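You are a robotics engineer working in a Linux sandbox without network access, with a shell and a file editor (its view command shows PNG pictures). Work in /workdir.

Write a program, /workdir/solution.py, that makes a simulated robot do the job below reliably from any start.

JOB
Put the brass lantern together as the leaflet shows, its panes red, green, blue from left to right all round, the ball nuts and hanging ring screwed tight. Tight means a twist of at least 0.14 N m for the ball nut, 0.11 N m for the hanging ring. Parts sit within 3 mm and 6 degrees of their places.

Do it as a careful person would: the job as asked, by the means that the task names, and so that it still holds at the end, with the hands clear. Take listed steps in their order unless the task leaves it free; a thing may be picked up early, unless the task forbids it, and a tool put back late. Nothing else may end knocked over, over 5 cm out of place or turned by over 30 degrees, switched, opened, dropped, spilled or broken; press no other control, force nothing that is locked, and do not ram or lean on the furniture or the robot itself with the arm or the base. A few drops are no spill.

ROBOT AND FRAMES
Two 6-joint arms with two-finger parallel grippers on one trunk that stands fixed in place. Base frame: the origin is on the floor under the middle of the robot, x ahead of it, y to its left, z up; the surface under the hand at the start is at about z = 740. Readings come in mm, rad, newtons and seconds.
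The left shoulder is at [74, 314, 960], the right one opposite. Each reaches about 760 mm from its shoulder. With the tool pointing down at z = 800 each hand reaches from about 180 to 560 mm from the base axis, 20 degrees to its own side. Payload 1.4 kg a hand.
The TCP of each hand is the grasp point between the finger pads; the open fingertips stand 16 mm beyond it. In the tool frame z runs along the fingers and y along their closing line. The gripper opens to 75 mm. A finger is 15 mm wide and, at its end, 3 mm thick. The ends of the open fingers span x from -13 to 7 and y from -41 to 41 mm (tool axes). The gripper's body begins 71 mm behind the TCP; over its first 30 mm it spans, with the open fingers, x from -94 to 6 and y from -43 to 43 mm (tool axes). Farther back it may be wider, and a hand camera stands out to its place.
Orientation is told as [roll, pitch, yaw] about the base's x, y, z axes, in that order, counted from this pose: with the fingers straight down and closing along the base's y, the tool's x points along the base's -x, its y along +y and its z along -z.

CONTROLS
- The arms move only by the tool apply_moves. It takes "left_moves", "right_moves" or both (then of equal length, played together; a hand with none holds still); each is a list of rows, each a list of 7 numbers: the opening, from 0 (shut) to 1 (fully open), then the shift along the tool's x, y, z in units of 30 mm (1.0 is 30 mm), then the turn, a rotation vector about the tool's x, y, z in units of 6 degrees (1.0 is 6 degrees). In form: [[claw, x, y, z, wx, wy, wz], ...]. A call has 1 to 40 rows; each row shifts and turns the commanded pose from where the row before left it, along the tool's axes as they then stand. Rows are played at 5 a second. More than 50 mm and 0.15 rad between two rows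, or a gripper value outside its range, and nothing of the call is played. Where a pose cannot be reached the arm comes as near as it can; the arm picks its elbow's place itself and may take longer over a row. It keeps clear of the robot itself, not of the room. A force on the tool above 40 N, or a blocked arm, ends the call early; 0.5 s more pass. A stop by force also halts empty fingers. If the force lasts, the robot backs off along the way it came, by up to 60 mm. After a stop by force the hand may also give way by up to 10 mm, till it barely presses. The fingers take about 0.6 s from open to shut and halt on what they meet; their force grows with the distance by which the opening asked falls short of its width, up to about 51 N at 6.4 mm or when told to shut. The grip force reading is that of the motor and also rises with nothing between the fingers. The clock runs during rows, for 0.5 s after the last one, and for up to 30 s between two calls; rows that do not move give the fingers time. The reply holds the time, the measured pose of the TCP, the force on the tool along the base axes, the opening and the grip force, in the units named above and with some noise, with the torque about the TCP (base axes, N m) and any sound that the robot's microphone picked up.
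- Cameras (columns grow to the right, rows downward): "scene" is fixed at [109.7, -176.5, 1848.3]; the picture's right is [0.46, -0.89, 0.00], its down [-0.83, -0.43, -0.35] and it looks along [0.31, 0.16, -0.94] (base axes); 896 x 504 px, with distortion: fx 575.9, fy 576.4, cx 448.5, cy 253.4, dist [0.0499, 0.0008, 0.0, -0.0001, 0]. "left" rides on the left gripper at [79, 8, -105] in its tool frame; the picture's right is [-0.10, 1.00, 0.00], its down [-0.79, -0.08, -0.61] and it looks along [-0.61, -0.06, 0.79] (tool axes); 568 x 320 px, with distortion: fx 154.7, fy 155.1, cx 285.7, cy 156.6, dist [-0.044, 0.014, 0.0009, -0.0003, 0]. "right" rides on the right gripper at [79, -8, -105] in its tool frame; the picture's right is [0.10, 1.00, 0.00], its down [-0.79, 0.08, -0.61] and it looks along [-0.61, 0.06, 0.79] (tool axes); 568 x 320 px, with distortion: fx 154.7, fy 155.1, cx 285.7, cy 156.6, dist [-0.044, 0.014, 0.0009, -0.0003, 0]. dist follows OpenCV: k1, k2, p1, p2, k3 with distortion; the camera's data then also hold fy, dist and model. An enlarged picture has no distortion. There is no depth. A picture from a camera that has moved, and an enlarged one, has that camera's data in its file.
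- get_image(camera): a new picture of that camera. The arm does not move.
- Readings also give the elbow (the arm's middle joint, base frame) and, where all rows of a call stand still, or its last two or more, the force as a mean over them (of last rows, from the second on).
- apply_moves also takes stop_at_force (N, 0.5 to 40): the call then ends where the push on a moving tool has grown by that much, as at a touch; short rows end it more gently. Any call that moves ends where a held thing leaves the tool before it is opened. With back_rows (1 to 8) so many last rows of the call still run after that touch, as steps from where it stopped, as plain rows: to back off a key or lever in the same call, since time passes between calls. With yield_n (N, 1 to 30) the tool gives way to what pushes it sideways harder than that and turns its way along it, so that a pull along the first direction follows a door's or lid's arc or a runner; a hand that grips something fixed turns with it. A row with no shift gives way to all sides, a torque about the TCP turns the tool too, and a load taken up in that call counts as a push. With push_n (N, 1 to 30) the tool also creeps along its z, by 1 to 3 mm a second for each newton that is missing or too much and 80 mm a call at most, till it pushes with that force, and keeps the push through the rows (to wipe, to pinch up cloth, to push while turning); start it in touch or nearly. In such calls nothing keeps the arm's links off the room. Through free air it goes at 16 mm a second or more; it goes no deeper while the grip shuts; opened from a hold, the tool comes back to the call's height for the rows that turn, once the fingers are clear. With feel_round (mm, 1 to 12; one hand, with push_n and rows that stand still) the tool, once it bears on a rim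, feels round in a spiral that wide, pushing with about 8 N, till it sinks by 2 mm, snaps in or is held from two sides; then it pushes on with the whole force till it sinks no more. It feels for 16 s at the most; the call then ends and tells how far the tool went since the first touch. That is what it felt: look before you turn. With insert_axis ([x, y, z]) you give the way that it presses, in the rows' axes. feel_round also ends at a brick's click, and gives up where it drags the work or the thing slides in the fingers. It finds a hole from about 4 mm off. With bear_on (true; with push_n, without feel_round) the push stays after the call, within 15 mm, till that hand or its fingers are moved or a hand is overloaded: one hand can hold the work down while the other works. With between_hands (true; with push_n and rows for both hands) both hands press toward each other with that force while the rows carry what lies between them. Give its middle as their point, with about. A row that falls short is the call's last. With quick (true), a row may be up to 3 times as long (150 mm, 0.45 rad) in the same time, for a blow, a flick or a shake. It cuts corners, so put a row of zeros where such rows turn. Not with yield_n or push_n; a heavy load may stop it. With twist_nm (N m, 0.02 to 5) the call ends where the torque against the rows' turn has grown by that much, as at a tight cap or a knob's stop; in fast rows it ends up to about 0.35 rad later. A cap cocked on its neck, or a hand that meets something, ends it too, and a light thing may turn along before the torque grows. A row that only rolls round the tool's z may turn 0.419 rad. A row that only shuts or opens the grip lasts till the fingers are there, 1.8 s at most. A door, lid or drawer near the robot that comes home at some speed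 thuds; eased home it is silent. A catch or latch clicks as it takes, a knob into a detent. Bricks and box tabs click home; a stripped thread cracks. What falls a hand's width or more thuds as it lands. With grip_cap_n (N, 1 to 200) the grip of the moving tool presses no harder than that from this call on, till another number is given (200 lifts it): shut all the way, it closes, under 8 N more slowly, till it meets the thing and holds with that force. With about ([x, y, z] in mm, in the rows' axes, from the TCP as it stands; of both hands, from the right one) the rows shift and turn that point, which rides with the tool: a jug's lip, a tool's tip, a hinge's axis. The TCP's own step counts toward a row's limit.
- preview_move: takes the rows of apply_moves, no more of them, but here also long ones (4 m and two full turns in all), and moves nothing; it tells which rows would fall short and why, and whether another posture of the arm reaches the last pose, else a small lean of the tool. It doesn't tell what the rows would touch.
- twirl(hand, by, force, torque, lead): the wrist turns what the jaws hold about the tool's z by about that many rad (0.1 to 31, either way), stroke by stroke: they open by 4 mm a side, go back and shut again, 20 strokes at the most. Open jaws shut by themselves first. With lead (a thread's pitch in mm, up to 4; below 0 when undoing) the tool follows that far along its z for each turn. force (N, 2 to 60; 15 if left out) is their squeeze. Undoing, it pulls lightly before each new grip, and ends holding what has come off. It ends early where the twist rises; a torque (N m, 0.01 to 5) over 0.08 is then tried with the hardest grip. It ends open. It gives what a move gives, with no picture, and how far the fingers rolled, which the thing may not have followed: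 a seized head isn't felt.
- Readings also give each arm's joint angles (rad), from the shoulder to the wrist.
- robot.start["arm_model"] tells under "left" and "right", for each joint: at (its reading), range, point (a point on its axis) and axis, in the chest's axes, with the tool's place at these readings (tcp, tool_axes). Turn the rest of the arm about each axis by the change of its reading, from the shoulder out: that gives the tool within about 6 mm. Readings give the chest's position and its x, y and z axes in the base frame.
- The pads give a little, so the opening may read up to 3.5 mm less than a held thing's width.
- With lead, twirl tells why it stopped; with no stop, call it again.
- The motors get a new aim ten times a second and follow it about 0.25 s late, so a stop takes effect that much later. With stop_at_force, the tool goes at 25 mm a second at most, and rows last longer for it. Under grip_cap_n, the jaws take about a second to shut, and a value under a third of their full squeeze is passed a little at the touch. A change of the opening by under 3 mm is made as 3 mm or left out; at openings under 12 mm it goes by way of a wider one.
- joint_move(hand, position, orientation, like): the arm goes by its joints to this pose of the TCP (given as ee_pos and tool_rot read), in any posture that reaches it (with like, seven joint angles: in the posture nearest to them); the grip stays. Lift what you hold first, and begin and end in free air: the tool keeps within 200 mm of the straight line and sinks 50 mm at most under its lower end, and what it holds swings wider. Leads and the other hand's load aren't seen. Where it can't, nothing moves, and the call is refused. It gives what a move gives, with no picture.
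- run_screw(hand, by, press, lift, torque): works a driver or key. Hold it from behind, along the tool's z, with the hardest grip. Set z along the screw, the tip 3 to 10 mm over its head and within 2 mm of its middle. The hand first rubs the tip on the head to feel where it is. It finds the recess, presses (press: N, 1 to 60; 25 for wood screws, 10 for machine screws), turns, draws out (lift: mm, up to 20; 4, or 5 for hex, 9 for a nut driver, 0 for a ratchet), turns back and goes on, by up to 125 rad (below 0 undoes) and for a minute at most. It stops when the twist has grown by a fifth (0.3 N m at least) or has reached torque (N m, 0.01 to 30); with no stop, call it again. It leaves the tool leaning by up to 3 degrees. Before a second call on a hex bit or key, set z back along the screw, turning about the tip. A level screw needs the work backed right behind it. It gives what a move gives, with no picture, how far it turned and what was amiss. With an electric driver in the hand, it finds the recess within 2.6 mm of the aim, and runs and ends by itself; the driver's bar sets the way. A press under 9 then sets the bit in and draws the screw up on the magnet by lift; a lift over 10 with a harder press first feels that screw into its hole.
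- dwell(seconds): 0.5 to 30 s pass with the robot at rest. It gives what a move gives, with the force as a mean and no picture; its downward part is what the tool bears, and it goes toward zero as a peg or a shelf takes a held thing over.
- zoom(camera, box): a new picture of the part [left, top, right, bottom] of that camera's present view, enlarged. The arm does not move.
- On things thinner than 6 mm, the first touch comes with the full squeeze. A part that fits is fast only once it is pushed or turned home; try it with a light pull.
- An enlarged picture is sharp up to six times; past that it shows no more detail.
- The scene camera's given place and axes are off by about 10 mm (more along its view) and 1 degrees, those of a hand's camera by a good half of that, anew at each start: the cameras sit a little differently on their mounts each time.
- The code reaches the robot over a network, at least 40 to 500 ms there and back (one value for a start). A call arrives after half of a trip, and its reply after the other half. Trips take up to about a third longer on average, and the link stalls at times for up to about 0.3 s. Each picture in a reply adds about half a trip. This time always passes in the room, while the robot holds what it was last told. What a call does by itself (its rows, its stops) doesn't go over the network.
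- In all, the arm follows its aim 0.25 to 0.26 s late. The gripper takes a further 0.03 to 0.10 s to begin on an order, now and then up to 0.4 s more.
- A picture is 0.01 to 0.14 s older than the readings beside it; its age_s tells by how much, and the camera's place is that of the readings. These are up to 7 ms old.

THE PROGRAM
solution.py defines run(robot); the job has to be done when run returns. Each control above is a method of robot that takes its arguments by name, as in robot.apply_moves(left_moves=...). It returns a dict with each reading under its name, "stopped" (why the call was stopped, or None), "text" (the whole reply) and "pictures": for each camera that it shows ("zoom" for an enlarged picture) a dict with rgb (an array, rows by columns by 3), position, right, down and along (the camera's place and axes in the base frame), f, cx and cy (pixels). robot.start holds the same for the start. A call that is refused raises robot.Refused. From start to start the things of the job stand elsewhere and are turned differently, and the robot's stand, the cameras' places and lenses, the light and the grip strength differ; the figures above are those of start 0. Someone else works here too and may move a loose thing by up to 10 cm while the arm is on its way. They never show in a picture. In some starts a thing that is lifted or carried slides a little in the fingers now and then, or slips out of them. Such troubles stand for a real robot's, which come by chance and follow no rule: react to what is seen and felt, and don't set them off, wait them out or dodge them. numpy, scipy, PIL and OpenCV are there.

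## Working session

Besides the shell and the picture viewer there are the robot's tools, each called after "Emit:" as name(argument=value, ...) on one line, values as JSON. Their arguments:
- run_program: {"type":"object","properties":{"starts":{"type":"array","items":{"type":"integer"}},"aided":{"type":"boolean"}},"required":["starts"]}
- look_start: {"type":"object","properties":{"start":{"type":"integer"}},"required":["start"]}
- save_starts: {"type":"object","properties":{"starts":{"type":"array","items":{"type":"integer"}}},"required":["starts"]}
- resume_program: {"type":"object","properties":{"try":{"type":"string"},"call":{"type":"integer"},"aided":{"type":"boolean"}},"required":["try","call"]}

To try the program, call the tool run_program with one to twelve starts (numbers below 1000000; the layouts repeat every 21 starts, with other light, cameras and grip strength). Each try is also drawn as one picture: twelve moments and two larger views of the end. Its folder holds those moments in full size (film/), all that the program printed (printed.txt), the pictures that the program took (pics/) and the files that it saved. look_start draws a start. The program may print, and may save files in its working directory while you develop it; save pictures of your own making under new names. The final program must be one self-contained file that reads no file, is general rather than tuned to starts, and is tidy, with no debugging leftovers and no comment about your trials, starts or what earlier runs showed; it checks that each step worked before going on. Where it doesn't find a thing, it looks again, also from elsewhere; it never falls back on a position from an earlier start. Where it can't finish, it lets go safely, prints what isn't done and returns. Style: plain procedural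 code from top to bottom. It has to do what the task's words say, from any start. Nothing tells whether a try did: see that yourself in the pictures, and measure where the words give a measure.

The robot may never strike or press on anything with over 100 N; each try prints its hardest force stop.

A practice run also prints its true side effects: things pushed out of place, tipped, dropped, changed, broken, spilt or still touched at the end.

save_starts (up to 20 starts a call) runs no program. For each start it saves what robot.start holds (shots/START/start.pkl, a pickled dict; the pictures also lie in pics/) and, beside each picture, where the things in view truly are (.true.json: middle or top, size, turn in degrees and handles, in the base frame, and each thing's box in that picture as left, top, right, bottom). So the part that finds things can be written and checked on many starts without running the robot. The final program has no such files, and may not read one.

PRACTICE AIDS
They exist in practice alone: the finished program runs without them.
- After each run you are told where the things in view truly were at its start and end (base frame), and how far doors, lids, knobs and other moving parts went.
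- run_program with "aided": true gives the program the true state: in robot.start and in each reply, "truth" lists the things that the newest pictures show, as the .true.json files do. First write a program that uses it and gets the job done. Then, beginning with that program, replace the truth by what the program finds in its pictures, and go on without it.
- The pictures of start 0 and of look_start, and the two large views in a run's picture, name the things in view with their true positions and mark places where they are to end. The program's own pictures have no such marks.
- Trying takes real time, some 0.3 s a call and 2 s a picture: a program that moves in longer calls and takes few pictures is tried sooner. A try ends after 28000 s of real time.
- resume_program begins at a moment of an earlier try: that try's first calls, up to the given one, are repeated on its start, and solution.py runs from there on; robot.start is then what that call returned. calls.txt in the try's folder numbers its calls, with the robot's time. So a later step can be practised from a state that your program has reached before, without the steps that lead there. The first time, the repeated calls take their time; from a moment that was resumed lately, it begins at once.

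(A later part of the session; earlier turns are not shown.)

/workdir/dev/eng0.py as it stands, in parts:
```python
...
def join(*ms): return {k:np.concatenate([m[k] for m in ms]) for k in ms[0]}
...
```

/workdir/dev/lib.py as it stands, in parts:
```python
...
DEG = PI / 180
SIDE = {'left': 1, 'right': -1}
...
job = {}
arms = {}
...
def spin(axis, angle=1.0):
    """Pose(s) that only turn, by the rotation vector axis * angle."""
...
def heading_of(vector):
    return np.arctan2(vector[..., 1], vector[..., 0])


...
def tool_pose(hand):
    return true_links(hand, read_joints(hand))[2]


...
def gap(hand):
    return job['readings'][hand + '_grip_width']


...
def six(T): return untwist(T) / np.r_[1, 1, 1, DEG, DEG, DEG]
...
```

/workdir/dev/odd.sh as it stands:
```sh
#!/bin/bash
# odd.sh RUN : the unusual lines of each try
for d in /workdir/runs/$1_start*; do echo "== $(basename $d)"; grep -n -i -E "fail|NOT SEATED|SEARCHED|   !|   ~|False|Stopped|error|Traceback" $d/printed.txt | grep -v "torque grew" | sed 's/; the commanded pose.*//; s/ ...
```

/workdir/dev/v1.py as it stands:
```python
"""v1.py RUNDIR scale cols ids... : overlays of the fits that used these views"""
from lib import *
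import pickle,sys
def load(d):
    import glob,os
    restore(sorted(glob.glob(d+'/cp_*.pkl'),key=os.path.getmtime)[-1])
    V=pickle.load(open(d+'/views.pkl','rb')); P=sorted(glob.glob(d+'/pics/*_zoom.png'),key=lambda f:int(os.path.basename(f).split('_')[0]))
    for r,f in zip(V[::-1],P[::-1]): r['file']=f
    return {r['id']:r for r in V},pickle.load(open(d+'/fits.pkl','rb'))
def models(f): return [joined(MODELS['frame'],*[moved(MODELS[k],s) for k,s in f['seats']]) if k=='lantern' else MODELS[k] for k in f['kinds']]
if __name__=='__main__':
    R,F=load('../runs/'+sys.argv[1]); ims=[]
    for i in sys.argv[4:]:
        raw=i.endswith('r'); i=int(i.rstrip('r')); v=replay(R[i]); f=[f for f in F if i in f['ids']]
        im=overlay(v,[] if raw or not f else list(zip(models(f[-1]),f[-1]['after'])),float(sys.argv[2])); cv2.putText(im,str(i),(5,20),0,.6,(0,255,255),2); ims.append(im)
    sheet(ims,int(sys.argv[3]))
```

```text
                                                                                                                                                                                                                                                                                                                                                                                                                                                                                                                                                                                                                                                                                                                                                                                                                                                                                                                                                                                                                                                                                                                                                                                                                                                                                                                                                                                                                                                                                                                     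                                                                                                                                                                                                                                                                                                                                                                                                                                                                                                                                                                                                                                                                                                                                                                                                                                                                                                                                                                           .

start 105: the program ran to its end; ended at 1516 s after 858 calls; force stops 0; side effects: none; picture: runs/021_start105/film.png
truly, at the start (base frame, mm): lantern frame middle [530.0, 30.0, 818.0], turned -90.0 degrees; lantern pane middle [455.0, 360.0, 803.0], turned -90.0 degrees; lantern pane middle [455.0, 275.0, 803.0], turned -90.0 degrees; lantern pane middle [535.0, 360.0, 803.0], turned -90.0 degrees; lantern pane middle [455.0, 190.0, 803.0], turned -90.0 degrees; lantern pane middle [535.0, 275.0, 803.0], turned -90.0 degrees; lantern pane middle [535.0, 190.0, 803.0], turned -90.0 degrees; candle cup middle [476.0, -120.0, 760.0], turned -22.0 degrees; lantern candle middle [538.0, -120.0, 780.0], turned -90.0 degrees; crown plate middle [495.0, -388.0, 760.0], turned -90.0 degrees; lantern dome middle [495.0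, -227.0, 795.0], turned -60.0 degrees; ball nut middle [450.0, 430.0, 762.0], turned -90.0 degrees; ball nut middle [364.0, 485.0, 750.0], turned -14.0 degrees; ball nut middle [538.0, 467.0, 759.0], turned 164.0 degrees; hanging ring middle [545.0, 516.0, 751.0], turned 66.0 degrees; lantern parts board middle [495.0, -280.0, 748.0], turned -90.0 degrees
truly, at the end (base frame, mm): lantern frame middle [281.0, 100.0, 818.0], turned -85.0 degrees; lantern pane middle [335.0, 106.0, 823.0], turned -84.0 degrees; lantern pane middle [304.0, 151.0, 823.0], turned -25.0 degrees; lantern pane middle [313.0, 55.0, 823.0], turned -145.0 degrees; lantern pane middle [226.0, 95.0, 823.0], turned 95.0 degrees; lantern pane middle [258.0, 51.0, 823.0], turned -25.0 degrees; candle cup middle [281.0, 100.0, 780.0], turned 71.0 degrees; lantern candle middle [281.0, 100.0, 804.0], turned -69.0 degrees; crown plate middle [281.0, 100.0, 884.0], turned 35.0 degrees; lantern dome middle [281.0, 100.0, 928.0], turned 33.0 degrees; ball nut middle [223.0, 127.0, 902.0], turned -118.0 degrees; ball nut middle [332.0, 137.0, 902.0], turned -65.0 degrees; ball nut middle [286.0, 37.0, 902.0], turned -150.0 degrees; hanging ring middle [281.0, 100.0, 993.0], turned -161.0 degrees; pane rack board middle [495.0, 330.0, 754.0], turned -90.0 degrees; lantern parts board middle [495.0, -280.0, 748.0], turned -90.0 degrees
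51/47 
[856 1508s r1920 c104] SEATED ring
The lantern is put together.
[858 1516s r1926 c105] end
                                                                                                                                                                                                                                                                                                                                                                                                                                                                                                                                                                                                                                                                                                                                                                                                                                                                                                                                                                                                                                                                                                                                                                                                                                                                                                                                                                                                                                                                                                                                                                                                                                                                                                                                                                                                                                                                                                                                                                                                                                                                                                                                                                                                                                                                                                                                                                                              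                                                                                                  .

start 106: the program ran to its end; ended at 1984 s after 927 calls; force stops 0; side effects: none; picture: runs/021_start106/film.png
truly, at the start (base frame, mm): lantern frame middle [530.0, 30.0, 818.0], turned -90.0 degrees; lantern pane middle [455.0, 360.0, 803.0], turned -90.0 degrees; lantern pane middle [455.0, 275.0, 803.0], turned -90.0 degrees; lantern pane middle [535.0, 360.0, 803.0], turned -90.0 degrees; lantern pane middle [455.0, 190.0, 803.0], turned -90.0 degrees; lantern pane middle [535.0, 275.0, 803.0], turned -90.0 degrees; lantern pane middle [535.0, 190.0, 803.0], turned -90.0 degrees; candle cup middle [452.0, -120.0, 760.0], turned -90.0 degrees; lantern candle middle [538.0, -120.0, 780.0], turned -90.0 degrees; crown plate middle [495.0, -388.0, 760.0], turned -90.0 degrees; lantern dome middle [403.0, -223.0, 794.0], turned -132.0 degrees; ball nut middle [450.0, 430.0, 762.0], turned -90.0 degrees; ball nut middle [470.0, 472.0, 759.0], turned -121.0 degrees; ball nut middle [575.0, 407.0, 759.0], turned -56.0 degrees; hanging ring middle [582.0, 463.0, 751.0], turned -16.0 degrees; lantern parts board middle [495.0, -280.0, 748.0], turned -90.0 degrees
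truly, at the end (base frame, mm): lantern frame middle [287.0, 101.0, 818.0], turned -93.0 degrees; lantern pane middle [318.0, 146.0, 823.0], turned -33.0 degrees; lantern pane middle [312.0, 52.0, 823.0], turned -153.0 degrees; lantern pane middle [232.0, 104.0, 823.0], turned -94.0 degrees; lantern pane middle [257.0, 55.0, 823.0], turned 146.0 degrees; lantern pane middle [263.0, 150.0, 823.0], turned 26.0 degrees; candle cup middle [287.0, 102.0, 780.0], turned 7.0 degrees; lantern candle middle [287.0, 101.0, 804.0], turned 22.0 degrees; crown plate middle [287.0, 100.0, 884.0], turned 26.0 degrees; lantern dome middle [287.0, 100.0, 928.0], turned -156.0 degrees; ball nut middle [344.0, 129.0, 902.0], turned -91.0 degrees; ball nut middle [234.0, 136.0, 902.0], turned -129.0 degrees; ball nut middle [283.0, 37.0, 902.0], turned -175.0 degrees; hanging ring middle [287.0, 100.0, 993.0], turned -156.0 degrees; pane rack board middle [496.0, 330.0, 754.0], turned -90.0 degrees; lantern parts board middle [495.0, -280.0, 748.0], turned -90.0 degrees
59/61 
[925 1975s r2255 c109] SEATED ring
The lantern is put together.
[927 1983s r2260 c109] end
                                                                                                                                                                                                                                                                                                                                                                                                                                                                                                                                                                                                                                                                                                                                                                                                                                                                                                                                                                                                                                                                                                                                                                                                                                                                               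                                                                                                                                                                                                                                                                                                                                                                                                                                                                                                                                                                                                                                                                                                                                                                                                                                                                                                                                                                                                                                                                                                                                                                                                                 .

start 107: the program ran to its end; ended at 496 s after 269 calls; force stops 0; side effects: none; picture: runs/021_start107/film.png
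truly, at the start (base frame, mm): lantern frame middle [530.0, -70.0, 818.0], turned -90.0 degrees; lantern pane middle [455.0, 260.0, 803.0], turned -90.0 degrees; lantern pane middle [455.0, 175.0, 803.0], turned -90.0 degrees; lantern pane middle [535.0, 260.0, 803.0], turned -90.0 degrees; lantern pane middle [455.0, 90.0, 803.0], turned -90.0 degrees; lantern pane middle [535.0, 175.0, 803.0], turned -90.0 degrees; lantern pane middle [535.0, 90.0, 803.0], turned -90.0 degrees; candle cup middle [454.0, -217.0, 760.0], turned -89.0 degrees; lantern candle middle [540.0, -215.0, 780.0], turned -89.0 degrees; crown plate middle [502.0, -484.0, 760.0], turned -89.0 degrees; lantern dome middle [499.0, -323.0, 795.0], turned -59.0 degrees; ball nut middle [468.0, 341.0, 759.0], turned -87.0 degrees; ball nut middle [422.0, 367.0, 759.0], turned -90.0 degrees; ball nut middle [602.0, 335.0, 751.0], turned 27.0 degrees; hanging ring middle [569.0, 378.0, 755.0], turned 145.0 degrees; lantern parts board middle [500.0, -376.0, 748.0], turned -89.0 degrees
truly, at the end (base frame, mm): lantern frame middle [362.0, 233.0, 808.0], turned 93.0 degrees; lantern pane middle [470.0, 260.0, 803.0], turned -87.0 degrees; lantern pane middle [475.0, 175.0, 803.0], turned -87.0 degrees; lantern pane middle [550.0, 267.0, 803.0], turned -87.0 degrees; lantern pane middle [476.0, 90.0, 803.0], turned -86.0 degrees; lantern pane middle [554.0, 181.0, 803.0], turned -87.0 degrees; lantern pane middle [559.0, 97.0, 803.0], turned -87.0 degrees; candle cup middle [243.0, 83.0, 762.0], turned -25.0 degrees; lantern candle middle [540.0, -215.0, 780.0], turned -89.0 degrees; crown plate middle [502.0, -484.0, 760.0], turned -89.0 degrees; lantern dome middle [499.0, -323.0, 795.0],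 turned -59.0 degrees; ball nut middle [476.0, 343.0, 758.0], turned -116.0 degrees; ball nut middle [429.0, 354.0, 759.0], turned -67.0 degrees; ball nut middle [602.0, 335.0, 751.0], turned 27.0 degrees; hanging ring middle [582.0, 404.0, 752.0], turned 137.0 degrees; lantern parts board middle [500.0, -376.0, 748.0], turned -89.0 degrees
truly, parts that move: water pump slides from 0 (shut) to 24 (open) mm: -0 at the start, -0 to -0 on the way, -0 at the end
me, cup, candle, pane, pane, pane, pane, pane, pane, ring, nut, nut, nut.
[269 496s r620 c63] end
                                                                                                                                                                                                                                                                                                                                                                                                                                                                                                                                                                                                                                                                                                                                                                                                                                                                                                                                                                                                                                                                                                                                                                                                                                                                                                                                                                                                                                                                                                                                                                                                                                                                                                                                                                                                                                                                                                          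                                                                                                                                                                                                                                                                                                                                                                                                                                                                                                                                                                                      .

start 108: the program ran to its end; ended at 1573 s after 924 calls; force stops 1, the hardest at 40 N; side effects: none; picture: runs/021_start108/film.png
truly, at the start (base frame, mm): lantern frame middle [530.0, -20.0, 818.0], turned -90.0 degrees; lantern pane middle [455.0, 310.0, 803.0], turned -90.0 degrees; lantern pane middle [455.0, 225.0, 803.0], turned -90.0 degrees; lantern pane middle [535.0, 310.0, 803.0], turned -90.0 degrees; lantern pane middle [455.0, 140.0, 803.0], turned -90.0 degrees; lantern pane middle [535.0, 225.0, 803.0], turned -90.0 degrees; lantern pane middle [535.0, 140.0, 803.0], turned -90.0 degrees; candle cup middle [405.0, -144.0, 758.0], turned 36.0 degrees; lantern candle middle [538.0, -170.0, 780.0], turned -90.0 degrees; crown plate middle [495.0, -438.0, 760.0], turned -90.0 degrees; lantern dome middle [434.0, -246.0, 795.0], turned -6.0 degrees; ball nut middle [424.0, 388.0, 759.0], turned -68.0 degrees; ball nut middle [484.0, 431.0, 759.0], turned -136.0 degrees; ball nut middle [541.0, 380.0, 759.0], turned 137.0 degrees; hanging ring middle [554.0, 462.0, 753.0], turned -146.0 degrees; pane rack board middle [495.0, 280.0, 754.0], turned -90.0 degrees
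truly, at the end (base frame, mm): lantern frame middle [299.0, 101.0, 818.0], turned -20.0 degrees; lantern pane middle [334.0, 59.0, 823.0], turned 40.0 degrees; lantern pane middle [281.0, 49.0, 823.0], turned 160.0 degrees; lantern pane middle [263.0, 143.0, 823.0], turned 40.0 degrees; lantern pane middle [245.0, 92.0, 823.0], turned -79.0 degrees; candle cup middle [300.0, 102.0, 780.0], turned 78.0 degrees; lantern candle middle [300.0, 101.0, 804.0], turned -110.0 degrees; crown plate middle [299.0, 101.0, 884.0], turned 100.0 degrees; lantern dome middle [299.0, 101.0, 928.0], turned 38.0 degrees; ball nut middle [359.0, 80.0, 902.0], turned -111.0 degrees; ball nut middle [288.0, 164.0, 902.0], turned -87.0 degrees; ball nut middle [251.0, 60.0, 902.0], turned -111.0 degrees; hanging ring middle [299.0, 101.0, 993.0], turned -157.0 degrees; lantern parts board middle [495.0, -330.0, 748.0], turned -90.0 degrees; pane rack board middle [495.0, 280.0, 754.0], turned -90.0 degrees
truly, parts that move: water pump slides from 0 (shut) to 24 (open) mm: -0 at the start, -0 to -0 on the way, -0 at the end
45/47 
[922 1564s r2073 c112] SEATED ring
The lantern is put together.
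[924 1573s r2079 c114] end
                                                                                                                                                                                                                                                                                                                                                                                                                                                                                                                                                                                                                                                                                                                                                                                                                                                                                                                                                                                                                                                                                                                                                                                                                                                                                                                                                                                                                                                                                                                                                                                                                                                                                                                                                                                                                                                                                                                                                                                                                                                                                                                                                                                                                                                                                                                                                                                                                                                                     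                           .

start 109: the program ran to its end; ended at 1621 s after 866 calls; force stops 0; side effects: none; picture: runs/021_start109/film.png
truly, at the start (base frame, mm): lantern frame middle [530.0, -20.0, 818.0], turned -90.0 degrees; lantern pane middle [455.0, 310.0, 803.0], turned -90.0 degrees; lantern pane middle [455.0, 225.0, 803.0], turned -90.0 degrees; lantern pane middle [535.0, 310.0, 803.0], turned -90.0 degrees; lantern pane middle [455.0, 140.0, 803.0], turned -90.0 degrees; lantern pane middle [535.0, 225.0, 803.0], turned -90.0 degrees; lantern pane middle [535.0, 140.0, 803.0], turned -90.0 degrees; candle cup middle [436.0, -176.0, 760.0], turned -4.0 degrees; lantern candle middle [533.0, -172.0, 780.0], turned -88.0 degrees; crown plate middle [500.0, -441.0, 760.0], turned -88.0 degrees; lantern dome middle [494.0, -280.0, 795.0], turned -58.0 degrees; ball nut middle [480.0, 386.0, 759.0], turned -174.0 degrees; ball nut middle [409.0, 415.0, 754.0], turned -153.0 degrees; ball nut middle [580.0, 360.0, 754.0], turned 5.0 degrees; hanging ring middle [509.0, 435.0, 756.0], turned -9.0 degrees; lantern parts board middle [496.0, -333.0, 748.0], turned -88.0 degrees
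truly, at the end (base frame, mm): lantern frame middle [288.0, 105.0, 818.0], turned -92.0 degrees; lantern pane middle [318.0, 151.0, 823.0], turned -32.0 degrees; lantern pane middle [313.0, 56.0, 823.0], turned -152.0 degrees; lantern pane middle [233.0, 106.0, 823.0], turned -92.0 degrees; lantern pane middle [259.0, 59.0, 823.0], turned -32.0 degrees; lantern pane middle [263.0, 153.0, 823.0], turned 27.0 degrees; candle cup middle [288.0, 106.0, 780.0], turned 89.0 degrees; lantern candle middle [289.0, 106.0, 804.0], turned -59.0 degrees; crown plate middle [288.0, 105.0, 884.0], turned 28.0 degrees; lantern dome middle [288.0, 105.0, 928.0], turned 85.0 degrees; ball nut middle [234.0, 139.0, 902.0], turned 120.0 degrees; ball nut middle [344.0, 134.0, 902.0], turned -105.0 degrees; ball nut middle [286.0, 41.0, 902.0], turned -131.0 degrees; hanging ring middle [288.0, 105.0, 993.0], turned -154.0 degrees; lantern parts board middle [496.0, -333.0, 748.0], turned -88.0 degrees; pane rack board middle [495.0, 280.0, 754.0], turned -90.0 degrees
truly, parts that move: water pump slides from 0 (shut) to 24 (open) mm: -0 at the start, -0 to -0 on the way, -0 at the end
50/47 
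[864 1612s r1970 c107] SEATED ring
The lantern is put together.
[866 1621s r1978 c108] end
                                                                                                                                                                                                                                                                                                                                                                                                                                                                                                                                                                                                                                                                                                                                                                                                                                                                                                                                                                                                                                                                                                                                                                                                                                                                                                                                                                                                                                                                                                                                                                                                                                                                                                                                                                                                                                                                                                                                                                                                                                                                                                                                                                                                                                                                                                                                                                                                     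                                                                                           .

start 110: the program ran to its end; ended at 1737 s after 824 calls; force stops 0; side effects: none; picture: runs/021_start110/film.png
truly, at the start (base frame, mm): lantern frame middle [530.0, -20.0, 818.0], turned -90.0 degrees; lantern pane middle [455.0, 310.0, 803.0], turned -90.0 degrees; lantern pane middle [455.0, 225.0, 803.0], turned -90.0 degrees; lantern pane middle [535.0, 310.0, 803.0], turned -90.0 degrees; lantern pane middle [455.0, 140.0, 803.0], turned -90.0 degrees; lantern pane middle [535.0, 225.0, 803.0], turned -90.0 degrees; lantern pane middle [535.0, 140.0, 803.0], turned -90.0 degrees; candle cup middle [465.0, -168.0, 760.0], turned -93.0 degrees; lantern candle middle [551.0, -173.0, 780.0], turned -93.0 degrees; crown plate middle [492.0, -438.0, 760.0], turned -94.0 degrees; lantern dome middle [454.0, -261.0, 795.0], turned -12.0 degrees; ball nut middle [450.0, 380.0, 762.0], turned -90.0 degrees; ball nut middle [410.0, 411.0, 754.0], turned -160.0 degrees; ball nut middle [525.0, 380.0, 762.0], turned -90.0 degrees; hanging ring middle [525.0, 435.0, 774.0], turned -90.0 degrees; lantern parts board middle [498.0, -330.0, 748.0], turned -93.0 degrees
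truly, at the end (base frame, mm): lantern frame middle [289.0, 102.0, 818.0], turned -92.0 degrees; lantern pane middle [319.0, 149.0, 823.0], turned -32.0 degrees; lantern pane middle [315.0, 54.0, 823.0], turned -153.0 degrees; lantern pane middle [234.0, 104.0, 823.0], turned -92.0 degrees; lantern pane middle [259.0, 55.0, 823.0], turned -32.0 degrees; lantern pane middle [264.0, 151.0, 823.0], turned 27.0 degrees; candle cup middle [289.0, 102.0, 780.0], turned 4.0 degrees; lantern candle middle [289.0, 103.0, 804.0], turned -111.0 degrees; crown plate middle [289.0, 102.0, 884.0], turned 27.0 degrees; lantern dome middle [451.0, -300.0, 777.0], turned -5.0 degrees; ball nut middle [235.0, 136.0, 902.0], turned -103.0 degrees; ball nut middle [345.0, 131.0, 902.0], turned -113.0 degrees; ball nut middle [286.0, 39.0, 902.0], turned -3.0 degrees; hanging ring middle [525.0, 435.0, 774.0], turned -90.0 degrees; lantern parts board middle [498.0, -330.0, 748.0], turned -93.0 degrees; pane rack board middle [495.0, 280.0, 754.0], turned -90.0 degrees
truly, parts that move: water pump slides from 0 (shut) to 24 (open) mm: -0 at the start, -0 to -0 on the way, -0 at the end
 right from install
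Stopped: not found: dome. Not built in: dome, ring.
[824 1737s r2092 c99] end
                                                                                                                                                                                                                                                                                                                                                                                                                                                                                                                                                                                                                                                                                                                                                                                                                                                                                                                                                                                                                                                                                                                                                                                                                                                                                                                                                                                                                                                                                                                                                                                                                                                                                                                                                                                                                                                                                                                                                                                                                                                                                                                                                                                                                                                                                                                                                                                                                  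                                                                              .

start 111: the program ran to its end; ended at 1718 s after 944 calls; force stops 0; side effects: none; picture: runs/021_start111/film.png
truly, at the start (base frame, mm): lantern frame middle [530.0, -20.0, 818.0], turned -90.0 degrees; lantern pane middle [455.0, 310.0, 803.0], turned -90.0 degrees; lantern pane middle [455.0, 225.0, 803.0], turned -90.0 degrees; lantern pane middle [535.0, 310.0, 803.0], turned -90.0 degrees; lantern pane middle [455.0, 140.0, 803.0], turned -90.0 degrees; lantern pane middle [535.0, 225.0, 803.0], turned -90.0 degrees; lantern pane middle [535.0, 140.0, 803.0], turned -90.0 degrees; candle cup middle [422.0, -145.0, 760.0], turned 117.0 degrees; lantern candle middle [538.0, -170.0, 780.0], turned -90.0 degrees; crown plate middle [495.0, -438.0, 760.0], turned -90.0 degrees; lantern dome middle [448.0, -275.0, 795.0], turned -150.0 degrees; ball nut middle [450.0, 380.0, 762.0], turned -90.0 degrees; ball nut middle [421.0, 423.0, 759.0], turned -46.0 degrees; ball nut middle [612.0, 329.0, 751.0], turned 141.0 degrees; hanging ring middle [547.0, 454.0, 756.0], turned 84.0 degrees; lantern parts board middle [495.0, -330.0, 748.0], turned -90.0 degrees
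truly, at the end (base frame, mm): lantern frame middle [291.0, 99.0, 818.0], turned -119.0 degrees; lantern pane middle [339.0, 72.0, 823.0], turned -120.0 degrees; lantern pane middle [339.0, 126.0, 823.0], turned -59.0 degrees; lantern pane middle [292.0, 43.0, 823.0], turned -180.0 degrees; lantern pane middle [243.0, 126.0, 823.0], turned -120.0 degrees; lantern pane middle [244.0, 71.0, 823.0], turned -59.0 degrees; lantern pane middle [291.0, 154.0, 823.0], turned 0.0 degrees; candle cup middle [292.0, 98.0, 780.0], turned -179.0 degrees; lantern candle middle [292.0, 99.0, 804.0], turned 59.0 degrees; crown plate middle [291.0, 99.0, 884.0], turned 1.0 degrees; lantern dome middle [291.0, 99.0, 928.0], turned -62.0 degrees; ball nut middle [260.0, 43.0, 902.0], turned -67.0 degrees; ball nut middle [259.0, 153.0, 902.0], turned -131.0 degrees; ball nut middle [355.0, 99.0, 902.0], turned 61.0 degrees; hanging ring middle [291.0, 99.0, 993.0], turned -150.0 degrees; lantern parts board middle [495.0, -330.0, 748.0], turned -90.0 degrees
truly, parts that move: water pump slides from 0 (shut) to 24 (open) mm: -0 at the start, -0 to -0 on the way, -0 at the end
0 WIDE
[942 1709s r2154 c112] SEATED ring
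The lantern is put together.
[944 1718s r2161 c113] end
                                                                                                                                                                                                                                                                                                                                                                                                                                                                                                                                                                                                                                                                                                                                                                                                                                                                                                                                                                                                                                                                                                                                                                                                                                                                                                                                                                                                                                                                                                                                                                                                                                                                                                                                                                                                                                                                                                                                                                                                                                                                                                                                                                                                                                                                                                                                                                                                                                        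                                                        .
```

```bash
cd /workdir; c() { sed 's/; the commanded pose.*//; s/ r[0-9]* c[0-9]*\]/]/' | cut -c1-${1:-200}; }; echo 101; tail -n 26 runs/021_start101/printed.txt | c; echo 107; cat runs/021_start107/printed.txt | c 260; echo 110; sed -n '/checkpoint 13dome/,$p' runs/021_start110/printed.txt | c
```

```text
101
     276 1.2 1.2 -0.2 0.7 0.3 -1.5 | 65/67/64/56 
[277 558s] checkpoint 6pane
[282 572s] located pane 540.9 145.9 800.5 t0 off 2 61/60 
[289 585s] grasp l pane gap 4.2 66 nudge -2.1 -0.6 1.2 fit -1.6 -0.1 0.9 -0.0 -0.4 0.1 p22
[305 609s] steer grip change -1.9 -1.6 2.5 -0.4 0.5 0.1 
     295 -3.0 12.1 126.7 -0.4 0.5 0.1 | 65/67/65/71 
     298 -1.7 13.7 122.3 0.1 0.4 0.2 | 65/67/63/72 
     301 1.0 1.7 114.7 0.3 -0.2 0.3 | 65/68/64/71 
     304 0.1 1.0 115.7 0.3 -0.2 0.1 | 65/68/65/71 
[309 619s] lower True 115.7(0.1 1.0 F-2) 104.9(0.9 -0.4 F1) 66.0(1.7 0.0 F-0) 25.7(1.7 -0.4 F0) 0.2(1.4 -0.2 F1)
[313 622s] SEATED pane
     312 -0.7 -0.4 -0.4 0.1 0.3 -1.8 | 66/66/63/60 
[313 622s] checkpoint 7pane
[318 635s] located pane 459.7 144.1 802.3 t0 off 3 62/57 
[325 648s] grasp l pane gap 4.3 67 nudge -1.2 2.7 -2.4 fit -2.4 0.6 -0.3 0.2 -0.4 0.5 p5
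[338 666s] steer grip change 0.1 -1.0 4.6 -0.1 0.6 -1.4 
     331 0.1 -15.1 128.1 -0.6 0.4 -0.9 | 66/58/59/66 
     334 0.7 -0.3 116.4 0.2 -0.3 -0.3 | 67/57/61/68 
     337 -0.2 0.5 116.0 0.3 0.2 -0.3 | 66/57/61/68 
[342 676s] lower True 116.0(-0.2 0.5 F-1) 104.2(0.1 0.1 F0) 64.6(0.1 0.0 F1) 24.0(0.5 -0.3 F-1) 0.3(0.1 0.5 F9)
[346 679s] NOT SEATED pane
     345 12.4 -6.5 2.2 -3.3 -4.7 -2.8 | 67/54/56/52 WIDE
[346 679s] failed: set_in left from install
Stopped: not found: pane. Not built in: crown, dome, pane, pane, ring, nut, nut, nut.
[459 872s] end
                                                                                                                                                                                                        
107
[58 132s] grasp l frame gap 24.0 66 nudge 0.0 0.0 0.0 fit -0.1 -0.5 -0.2 0.0 0.1 -0.1 p17
[66 148s] drag [-228.    0.    0.] went [-231.   -0.    2.] turn [-0.  1. -1.]  F[-4,0,6]W[5,-4,2] F[-3,1,6]W[14,-10,-10] F[-3,1,6]W[13,-10,-11] F[-3,2,6]W[6,-3,-11] F[-3,2,6]W[7,-6,-11] F[-2,2,6]W[6,-7,-12] F[-2,3,6]W[7,-7,-11]
[70 157s] pulled [-228.    0.    0.] [305.7 -28.7 740. ] tilt 0.0 yaw 3.0
[78 172s] grasp l frame gap 24.0 64 nudge -0.1 -1.1 -0.3 fit -0.5 0.1 -0.8 0.2 0.3 0.1 p17
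[83 181s] drag [-26. 129.   0.] went [-31. 129.   1.] turn [-1. -0.  2.]  F[-1,4,6]W[2,0,2] F[-1,4,6]W[2,-4,-11] F[-1,3,6]W[7,-6,-12] F[-1,3,6]W[3,-5,-10]
[87 188s] pulled [-26. 129.   0.] [296.1  89.3 740. ] tilt 0.0 yaw 23.6
[96 204s] grasp l frame gap 24.0 63 nudge -1.6 -0.2 -0.1 fit -1.0 0.4 0.8 0.1 0.6 0.4 p40
[99 208s] drag [-16.  11.   0.] went [-14.   9.  -0.] turn [ 1.  1. -1.]  F[-3,2,6]W[0,1,0] F[-3,2,6]W[6,0,-8]
[103 214s] pulled [-16.  11.   0.] [286.9  96.9 740. ] tilt 0.0 yaw 29.0
left -1.0 0.6 0.5 3.9 -1.4 -0.9 | 9.6 0.7 -2.3 | -3.4 3.0 0.5
right 0.5 0.0 0.6 -2.8 -0.6 -0.5 | -9.6 -0.7 2.0 | 0.3 1.6 5.4
[121 260s] checkpoint 1cup
[126 270s] located cup 451.9 -213.0 761.0 t1 off 4 61/62 
[135 286s] grasp r cup gap 28.8 59 nudge 0.1 1.5 -0.1 fit -0.8 0.2 0.9 -0.0 -0.2 -0.0 p15
[151 307s] steer grip change 0.7 0.2 -1.6 0.0 0.0 0.0 
     141 -1.3 -0.4 133.0 -1.0 -0.0 -0.1 | 66/67/55/54 
     144 -1.0 -0.3 49.6 -0.8 -0.6 -0.0 | 66/62/58/52 
     147 1.9 -0.2 13.0 -3.9 -0.7 -0.1 | 62/59/37/54 
     150 0.9 -0.3 11.3 -3.9 -0.1 0.3 | 62/59/33/54 
[152 309s] lower True 10.4(0.6 0.4 F1) 0.7(0.2 0.5 F4)
[156 313s] NOT SEATED cup
     155 5.8 -7.1 -7.0 0.0 0.0 -0.3 | 13/11/23/16 
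[156 313s] failed: set_in right from install
Stopped: not found: cup. Not built in: crown, dome, cup, candle, pane, pane, pane, pane, pane, pane, ring, nut, nut, nut.
[269 496s] end
                                                                                                                                                                                                                                                                    
110
[695 1488s] checkpoint 13dome
[700 1500s] located dome 450.6 -260.5 795.5 t0 off 3 60/64 
[707 1514s] grasp r dome gap 20.8 63 nudge 0.5 -0.2 0.0 fit 0.3 0.5 -0.2 0.2 -0.3 0.2 p29
   ! apply_moves stopped in row 8 (right hand): the held thing left the tool
   ~ heard: thud
[710 1521s] failed: travel right from bring_over
[710 1521s] failed: set_in right from install
Stopped: not found: dome. Not built in: dome, ring.
[824 1737s] end
                                                                                                                                                                                                        
```

```bash
cd /workdir; bash dev/odd.sh 021 130 | awk '/^== /{p=($2!~/101|107|110/)} p'
```

```text
== 021_start100
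== 021_start102
50:[251 576s] enter False 115.4(0.3 -0.2 F-1) 111.3(-0.3 1.4 F17) 111.3(0.7 0.4 F18) 110.9(0.0 0.9 F17) 111.0(0.5 -0.6 F17) 111.0(
128:[564 1230s] located nut 503.3 364.1 762.4 t1 off 82 63/62 SEARCHED
== 021_start103
22:   ! apply_moves stopped in row 7 (right hand): the held thing left the tool
23:[155 368s] failed: travel right from bring_over
24:[155 368s] failed: set_in right from install
== 021_start104
== 021_start105
== 021_start106
184:   ! apply_moves stopped in row 5 (left hand): the held thing left the tool
185:[818 1758s] failed: glide left from lift
186:[820 1762s] failed: lift left from stand_up
== 021_start108
183:   ! apply_moves stopped in row 6 (left hand): the held thing left the tool
184:[843 1427s] failed: glide left from lift
185:   ! apply_moves stopped in row 7 (left hand): the force on the tool passed its limit at 40 N (the readings are from after the
186:[844 1430s] failed: glide left from lift
187:[846 1432s] failed: lift left from pick_for
== 021_start109
118:   ! apply_moves stopped in row 14 (left hand): the held thing left the tool
119:[510 958s] failed: travel left from put_down
120:[511 960s] put down False [315.6 460.  741. ] tilt 0.0 yaw 90.0
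121:[524 979s] located nut 355.9 395.9 750.2 t89 off 47 65/61 SEARCHED
== 021_start111
128:[569 1031s] located nut 508.5 318.9 763.0 t2 off 83 61/62 SEARCHED
```

```bash
cd /workdir/dev; rm -f /tmp/a.png; python3 v1.py 021_start107 1 3 147 148 150 151 155r 156r 2>&1 | tail -3; cp /tmp/a.png /tmp/b.png; rm /tmp/a.png;  python3 v1.py 021_start101 1 2 345 346 345r 346r; python3 -c "
import cv2,numpy as np
a=cv2.imread('/tmp/b.png');b=cv2.imread('/tmp/a.png');b=np.pad(b,((0,0),(0,a.shape[1]-b.shape[1]),(0,0)));cv2.imwrite('/tmp/a.png',np.vstack([a,b]))"; sed -n '150,158p' ../runs/021_start107/calls.txt
```

```text
150 306.6 s zoom
151 306.8 s zoom
152 308.7 s apply_moves
153 310.2 s apply_moves
154 313.0 s apply_moves
155 313.1 s zoom
156 313.2 s zoom
157 317.2 s apply_moves
158 318.9 s apply_moves
```

View /tmp/a.png

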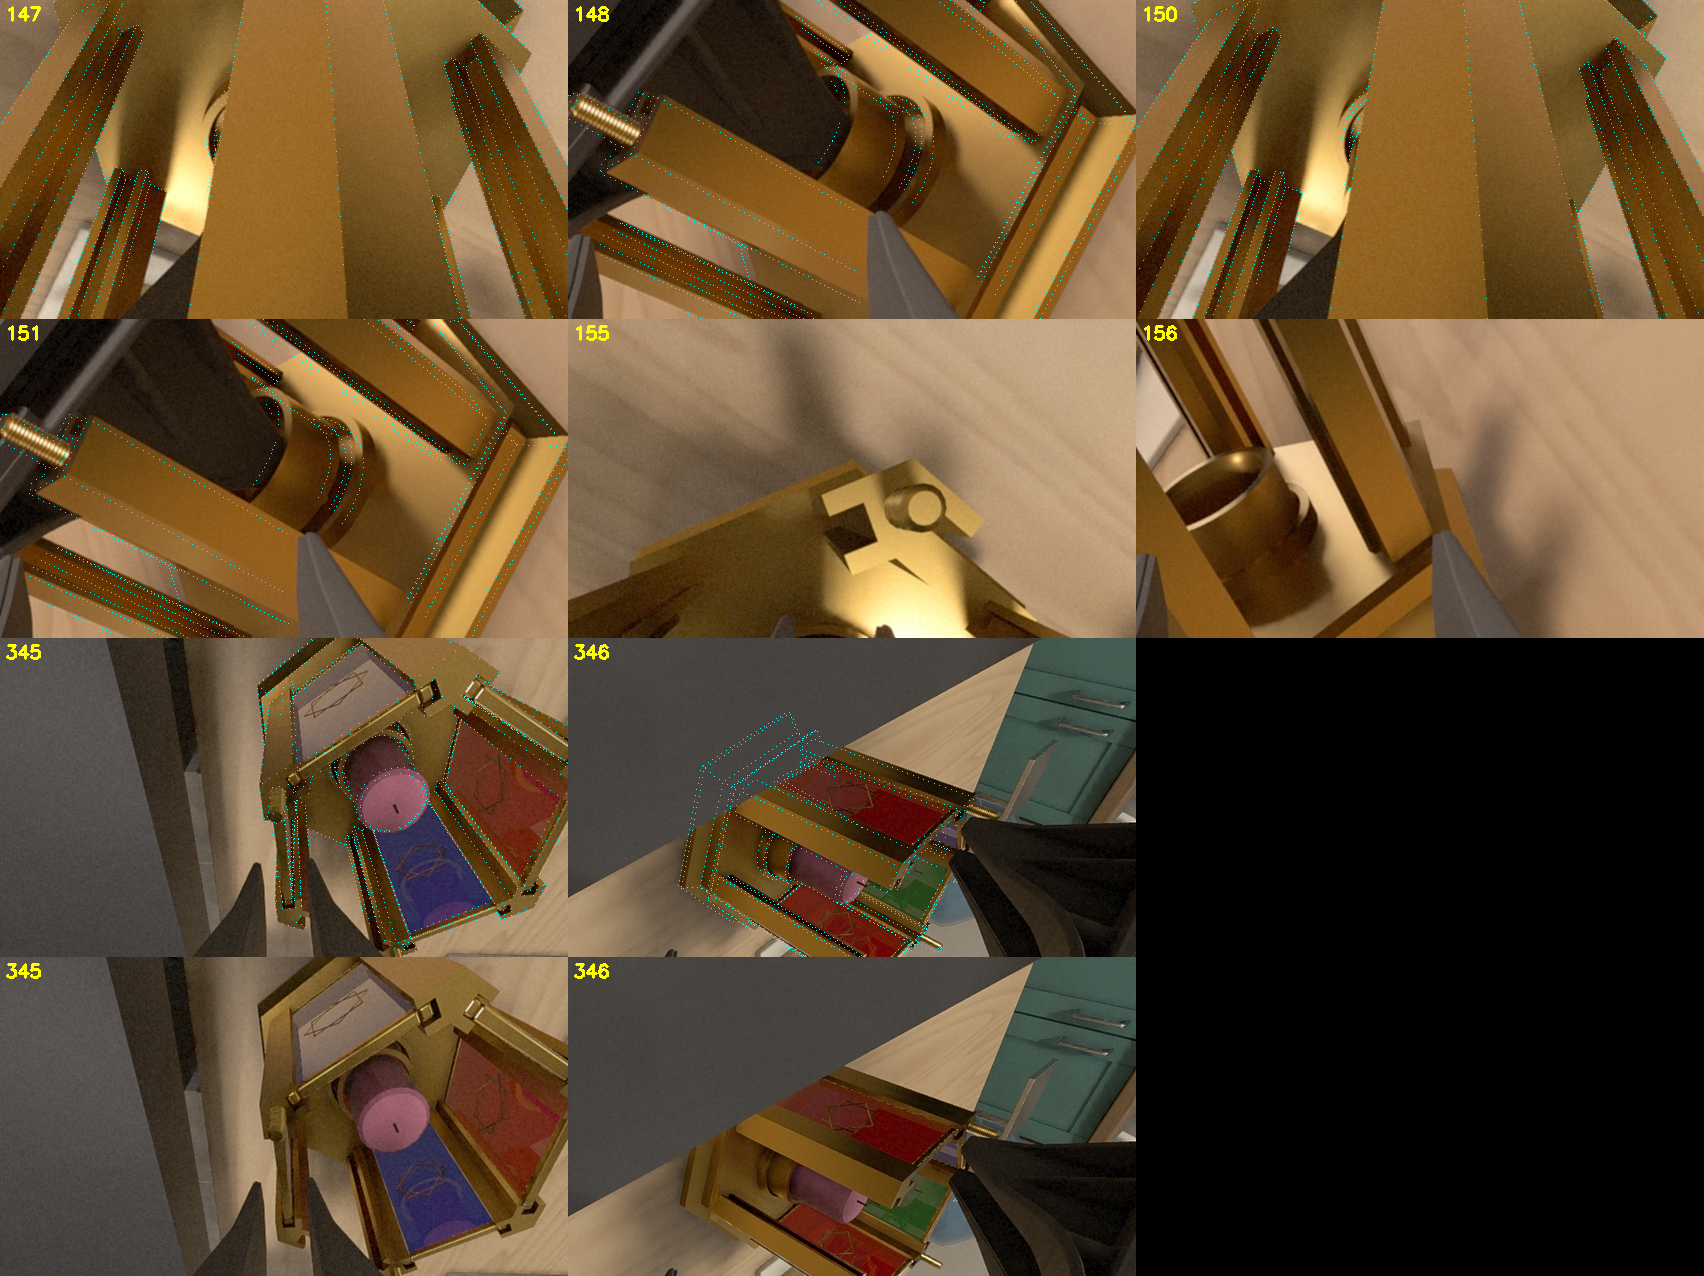

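```bash
cd /workdir/dev; cat > t44.py <<'EOF'
from v1 import *
import glob
for d in sorted(glob.glob('../runs/0[12][791]_start*')):
    try: R,F=load(d)
    except Exception: continue
    fs=[f for f in F if f['by']=='measure' and f['kinds'][1]=='cup']
    if not fs: continue
    out=[]
    for f in fs[-2:]:
        r=R[f['ids'][0]]; job['readings']=r['readings']
        for h in SIDE: arms[h]['errors']=r['errors'][h]
        T=inv(fs[-2]['after'][0])@tool_pose('right')
        out.append('gap %.1f ff %.1f Fz %.0f pos %s head %.0f'%(gap('right'),r['readings']['right_finger_force'],r['readings']['right_wrist_force'][2],T[:3,3].round(),heading_of(T[:3,0])/DEG))
        if f is fs[-2]: out.append('z %s'%np.degrees(np.arcsin((spin(Z,-heading_of(T[:3,0]))@T)[:2,2])).round())
    print(d[8:],' | '.join(out), six(inv(fs[-2]['after'][0])@fs[-1]['after'][0]).round())
EOF
python3 t44.py | tr -s ' '
```

```text
017_start33 gap 30.2 ff 0.0 Fz -0 pos [-0. -2. 71.] head -120 | z [-14. -0.] | gap 17.4 ff 0.2 Fz -2 pos [ 1. -2. 167.] head -120 [ 0. 0. 0. 0. 0. -0.]
017_start40 gap 28.0 ff 0.1 Fz -0 pos [-1. -2. 69.] head -120 | z [-14. -0.] | gap 18.0 ff 0.0 Fz 1 pos [ 1. -1. 166.] head -120 [ 0. 1. 0. -0. 0. 0.]
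017_start43 gap 29.0 ff 0.1 Fz -2 pos [-2. -2. 69.] head -120 | z [-14. -0.] | gap 16.1 ff 0.1 Fz -1 pos [ 0. -1. 168.] head -120 [-1. 1. -1. 0. 0. 0.]
017_start45 gap 30.1 ff 0.0 Fz -0 pos [-2. -2. 70.] head -120 | z [-14. 0.] | gap 17.6 ff 0.1 Fz -2 pos [ -4. -2. 167.] head -120 [-0. 0. 0. -0. 0. 0.]
017_start47 gap 29.2 ff 0.0 Fz -0 pos [-2. 3. 70.] head 120 | z [-14. -0.] | gap 16.8 ff 0.0 Fz -2 pos [ -1. 0. 168.] head 120 [-0. -1. -0. 0. -0. -0.]
017_start49 gap 29.4 ff 0.1 Fz 2 pos [-1. -3. 70.] head -120 | z [-14. -0.] | gap 16.4 ff 0.1 Fz -2 pos [ -0. -2. 169.] head -120 [ 1. 1. 1. -0. -0. 0.]
017_start56 gap 30.3 ff 0.1 Fz -2 pos [-1. -2. 70.] head -120 | z [-14. -0.] | gap 16.7 ff 0.0 Fz -1 pos [ 0. -0. 168.] head -120 [ 1. -0. -0. -0. -0. -0.]
019_start20 gap 28.1 ff 0.1 Fz -0 pos [-2. -2. 68.] head -120 | z [-14. -0.] | gap 16.1 ff 0.0 Fz -2 pos [ 0. -1. 163.] head -120 [-1. -0. -1. -0. 0. 0.]
019_start46 gap 29.6 ff 0.1 Fz -2 pos [-2. -3. 68.] head -120 | z [-14. 0.] | gap 16.8 ff 0.0 Fz -2 pos [ -1. -3. 166.] head -120 [ 1. -0. -0. -0. -0. -0.]
019_start48 gap 28.7 ff 0.0 Fz 0 pos [-1. -2. 68.] head -120 | z [-14. -0.] | gap 15.7 ff 0.1 Fz -3 pos [ 0. -1. 164.] head -120 [0. 1. 1. 0. 0. 0.]
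019_start50 gap 29.6 ff 0.1 Fz 1 pos [-1. -2. 71.] head -120 | z [-14. -0.] | gap 17.1 ff 0.0 Fz -1 pos [ -0. -1. 166.] head -120 [ 0. 0. 0. -0. -0. 0.]
019_start51 gap 29.4 ff 0.1 Fz 0 pos [-1. -3. 73.] head -120 | z [-14. 0.] | gap 17.4 ff 0.0 Fz -1 pos [ -0. -3. 167.] head -120 [ 0. 1. 1. 0. -0. 0.]
019_start53 gap 30.0 ff 0.1 Fz 1 pos [-0. -4. 70.] head -120 | z [-14. -0.] | gap 17.1 ff 0.0 Fz -2 pos [ -1. -3. 163.] head -120 [ 0. -1. -0. -0. -0. -0.]
019_start55 gap 28.6 ff 0.1 Fz 0 pos [ 1. -1. 69.] head -120 | z [-15. -0.] | gap 16.1 ff 0.1 Fz -2 pos [ 1. 0. 166.] head -120 [-0. 1. -0. -0. 0. 0.]
019_start57 gap 30.1 ff 0.1 Fz -2 pos [-1. -3. 71.] head -120 | z [-14. -0.] | gap 17.6 ff 0.1 Fz -2 pos [ -1. -4. 170.] head -120 [ 0. 0. 0. 0. -0. 0.]
019_start58 gap 29.4 ff 0.1 Fz -0 pos [-1. -3. 71.] head -120 | z [-14. 0.] | gap 17.1 ff 0.1 Fz -1 pos [ -2. -3. 166.] head -120 [ 0. -0. 0. 0. -0. -0.]
019_start59 gap 30.2 ff 0.0 Fz -0 pos [-2. -2. 70.] head -120 | z [-14. 0.] | gap 17.1 ff 0.1 Fz -2 pos [ -1. -3. 167.] head -120 [ 1. -0. 1. 0. -0. 0.]
019_start60 gap 29.5 ff 0.0 Fz -2 pos [-1. 0. 72.] head -120 | z [-15. -0.] | gap 18.0 ff 0.0 Fz -1 pos [ 0. -0. 172.] head -120 [-1. 1. 0. 0. 0. 1.]
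019_start73 gap 30.8 ff 0.0 Fz -1 pos [-4. 6. 70.] head 120 | z [-14. -0.] | gap 16.8 ff 0.0 Fz -2 pos [ -5. 6. 169.] head 120 [-0. -0. -0. 0. 0. -0.]
021_start100 gap 27.4 ff 0.1 Fz -0 pos [-2. -2. 67.] head -120 | z [-15. -0.] | gap 17.5 ff 0.1 Fz -1 pos [ -1. -0. 163.] head -120 [-0. 1. 0. -0. 0. 0.]
021_start101 gap 30.1 ff 0.0 Fz 0 pos [-1. -3. 69.] head -120 | z [-14. -0.] | gap 17.3 ff 0.0 Fz -1 pos [ -0. -2. 164.] head -120 [ 1. 0. 1. 0. 0. -0.]
021_start102 gap 29.7 ff 0.0 Fz 0 pos [-1. -1. 70.] head -120 | z [-14. 0.] | gap 17.0 ff 0.1 Fz -1 pos [ -2. 0. 166.] head -120 [-1. 2. 1. -0. 0. 0.]
021_start103 gap 28.1 ff 0.1 Fz 0 pos [ 0. -1. 69.] head -120 | z [-14. -0.] | gap 16.6 ff 0.0 Fz -0 pos [ 1. 1. 165.] head -120 [ 0. 1. 0. -0. -0. 0.]
021_start104 gap 28.8 ff 0.1 Fz -1 pos [-1. -2. 70.] head -120 | z [-14. 0.] | gap 16.9 ff 0.0 Fz 1 pos [ -0. -1. 168.] head -120 [ 1. 0. 1. 0. -0. -0.]
021_start105 gap 28.1 ff 0.1 Fz 1 pos [-2. -2. 71.] head -120 | z [-14. 0.] | gap 18.2 ff 0.2 Fz -3 pos [ -1. -2. 165.] head -120 [ 0. 1. 0. 0. -0. 0.]
021_start106 gap 29.0 ff 0.1 Fz -2 pos [ 1. 1. 73.] head -120 | z [-14. 0.] | gap 17.1 ff 0.0 Fz -2 pos [ 2. 2. 171.] head -120 [ 0. 0. 0. -0. 0. -0.]
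021_start107 gap 29.2 ff 0.1 Fz 1 pos [-0. 1. 69.] head 120 | z [-14. 0.] | gap 16.4 ff 18.3 Fz -20 pos [-14. 14. 155.] head 121 [-1. 2. -1. 0. 0. 0.]
021_start108 gap 30.4 ff 0.1 Fz -0 pos [-1. -2. 71.] head -120 | z [-15. -0.] | gap 16.7 ff 0.0 Fz -2 pos [ -1. -1. 165.] head -120 [ 0. 0. 1. -0. 0. 0.]
021_start109 gap 30.6 ff 0.0 Fz 2 pos [-1. -2. 70.] head -120 | z [-14. -0.] | gap 17.5 ff 0.0 Fz -0 pos [ -1. -1. 166.] head -120 [-0. 1. 1. 0. 0. 0.]
021_start110 gap 29.2 ff 0.1 Fz 1 pos [-1. -2. 70.] head -120 | z [-14. -0.] | gap 17.0 ff 0.1 Fz -2 pos [ 1. -2. 167.] head -120 [ 1. -0. 0. 0. -0. -0.]
021_start111 gap 28.0 ff 0.0 Fz 1 pos [-2. 2. 68.] head 120 | z [-14. -0.] | gap 18.0 ff 0.1 Fz -1 pos [ -1. 0. 165.] head 120 [ 0. -0. 0. -0. 0. -0.]
```

```bash
cd /workdir/dev; grep -n with_holes_right src*/*.py | cut -c1-170; sed -n '19,30p' ../runs/021_start103/printed.txt | cut -c1-150; sed -n '182,192p' ../runs/021_start106/printed.txt | cut -c1-150;  sed -n '180,194p' ../runs/021_start108/printed.txt | cut -c1-150; sed -n '/def with_holes/,$p;' src_016/50_vision.py | head -3; grep -n -B8 -A6 "with_holes_right(views, 'crown\|with_holes_right(showing\|with_holes_right(views, part\|with_holes_right(views, kind" src_016/60_find.py
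```

```text
src/50_vision.py:281:def with_holes_right(views, kind, pose):
src/60_find.py:97:        turned = with_holes_right(views, 'frame', frame['pose'])
src_014/50_vision.py:259:def with_holes_right(views, kind, pose):
src_014/60_find.py:90:        turned = with_holes_right(views, 'frame', frame['pose'])
src_015/50_vision.py:274:def with_holes_right(views, kind, pose):
src_015/60_find.py:97:        turned = with_holes_right(views, 'frame', frame['pose'])
src_016/50_vision.py:274:def with_holes_right(views, kind, pose):
src_016/60_find.py:97:        turned = with_holes_right(views, 'frame', frame['pose'])
src_017/50_vision.py:274:def with_holes_right(views, kind, pose):
src_017/60_find.py:97:        turned = with_holes_right(views, 'frame', frame['pose'])
src_019/50_vision.py:276:def with_holes_right(views, kind, pose):
src_019/60_find.py:97:        turned = with_holes_right(views, 'frame', frame['pose'])
[140 336s r421 c50] checkpoint 2candle
[145 350s r434 c51] located candle 530.6 -294.3 781.4 t1 off 2 59/62 
[152 362s r444 c51] grasp r candle gap 34.9 57 nudge 0.2 -2.0 0.9 fit 0.1 -0.1 0.2 -0.4 -0.4 -0.0 p19
   ! apply_moves stopped in row 7 (right hand): the held thing left the tool; the commanded pose is now the measured one []
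[155 368s r452 c52] failed: travel right from bring_over
[155 368s r452 c52] failed: set_in right from install
[161 377s r461 c52] located candle 527.4 -151.4 759.7 t89 off 27 62/57 
[170 393s r475 c53] grasp r candle gap 34.9 54 nudge 1.6 -4.1 0.5 fit -1.5 -0.5 -0.3 -0.4 0.4 0.0 p32
[179 415s r498 c54] put down True [ 315.3 -140.   741. ] tilt 0.0 yaw 90.0
[184 425s r508 c54] located candle 318.0 -130.6 773.0 t1 off 10 52/53 
[193 439s r519 c54] grasp r candle gap 34.9 53 nudge 0.5 -0.3 0.4 fit 0.3 -0.1 -0.0 0.3 -0.6 -0.0 p18
[215 469s r565 c57] steer grip change -2.2 -1.0 -1.0 -0.5 0.7 -0.0 
[810 1739s r2021 c104] located ring 588.5 462.5 748.1 t90 off 2 62/61 
[817 1756s r2034 c104] grasp l ring gap 19.6 59 nudge -1.8 1.5 0.8 fit 0.9 -0.5 -1.9 0.4 -0.6 -0.6 p21
   ! apply_moves stopped in row 5 (left hand): the held thing left the tool; the commanded pose is now the measured one []
[818 1758s r2036 c104] failed: glide left from lift
[820 1762s r2038 c104] failed: lift left from stand_up
[825 1769s r2045 c105] located ring 589.9 463.2 748.8 t91 off 4 63/58 
[832 1783s r2055 c105] grasp l ring gap 19.6 56 nudge -0.2 0.6 1.5 fit 0.6 -1.0 -1.8 -0.1 -0.6 -0.3 p34
[840 1804s r2074 c106] put down True [297.8 472.  744.3] tilt 18.0 yaw 156.0
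[845 1814s r2082 c106] located ring 299.0 479.3 764.7 t2 off 4 59/55 
[852 1828s r2090 c106] grasp l ring gap 21.0 60 nudge 0.3 -1.2 0.6 fit -0.1 0.4 0.0 0.5 -0.2 -0.5 p1
[865 1851s r2113 c108] steer grip change 0.9 -0.1 -0.1 -0.1 -3.0 -0.7 
[830 1406s r1843 c108] put down True [312.4 452.  744.4] tilt 18.0 yaw -157.2
[835 1414s r1852 c109] located ring 313.6 451.0 763.2 t1 off 11 45/59 
[842 1425s r1862 c109] grasp l ring gap 21.1 56 nudge 0.6 -0.2 0.3 fit -0.4 0.0 0.8 0.1 0.1 -1.0 p1
   ! apply_moves stopped in row 6 (left hand): the held thing left the tool; the commanded pose is now the measured one []
[843 1427s r1864 c109] failed: glide left from lift
   ! apply_moves stopped in row 7 (left hand): the force on the tool passed its limit at 40 N (the readings are from after the stop); the commanded po
[844 1430s r1867 c109] failed: glide left from lift
[846 1432s r1870 c109] failed: lift left from pick_for
[851 1440s r1878 c110] located ring 313.6 450.9 763.8 t1 off 1 53/57 
[858 1450s r1887 c110] grasp l ring gap 21.1 54 nudge -1.0 1.1 -0.3 fit 0.0 -0.1 0.0 -0.2 -0.2 0.1 p2
[871 1468s r1916 c112] steer grip change -1.7 0.8 2.9 -0.5 -1.3 3.3 
     864 -2.5 1.8 17.9 -0.3 -1.9 3.6 | 56/55/56/55 
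     867 -0.2 -0.5 15.1 0.2 0.2 -0.9 | 57/53/55/53 
     870 0.1 0.5 12.4 0.1 -0.0 0.4 | 58/53/56/52 
[872 1470s r1920 c112] lower True 12.4(0.1 0.5 F1) 3.5(-1.0 -0.3 F10)
def with_holes_right(views, kind, pose):
    """Of the two turns that a hexagon allows, the one in which the studs or their holes show in the pictures."""
    marks, support = MARKS[kind], []
```

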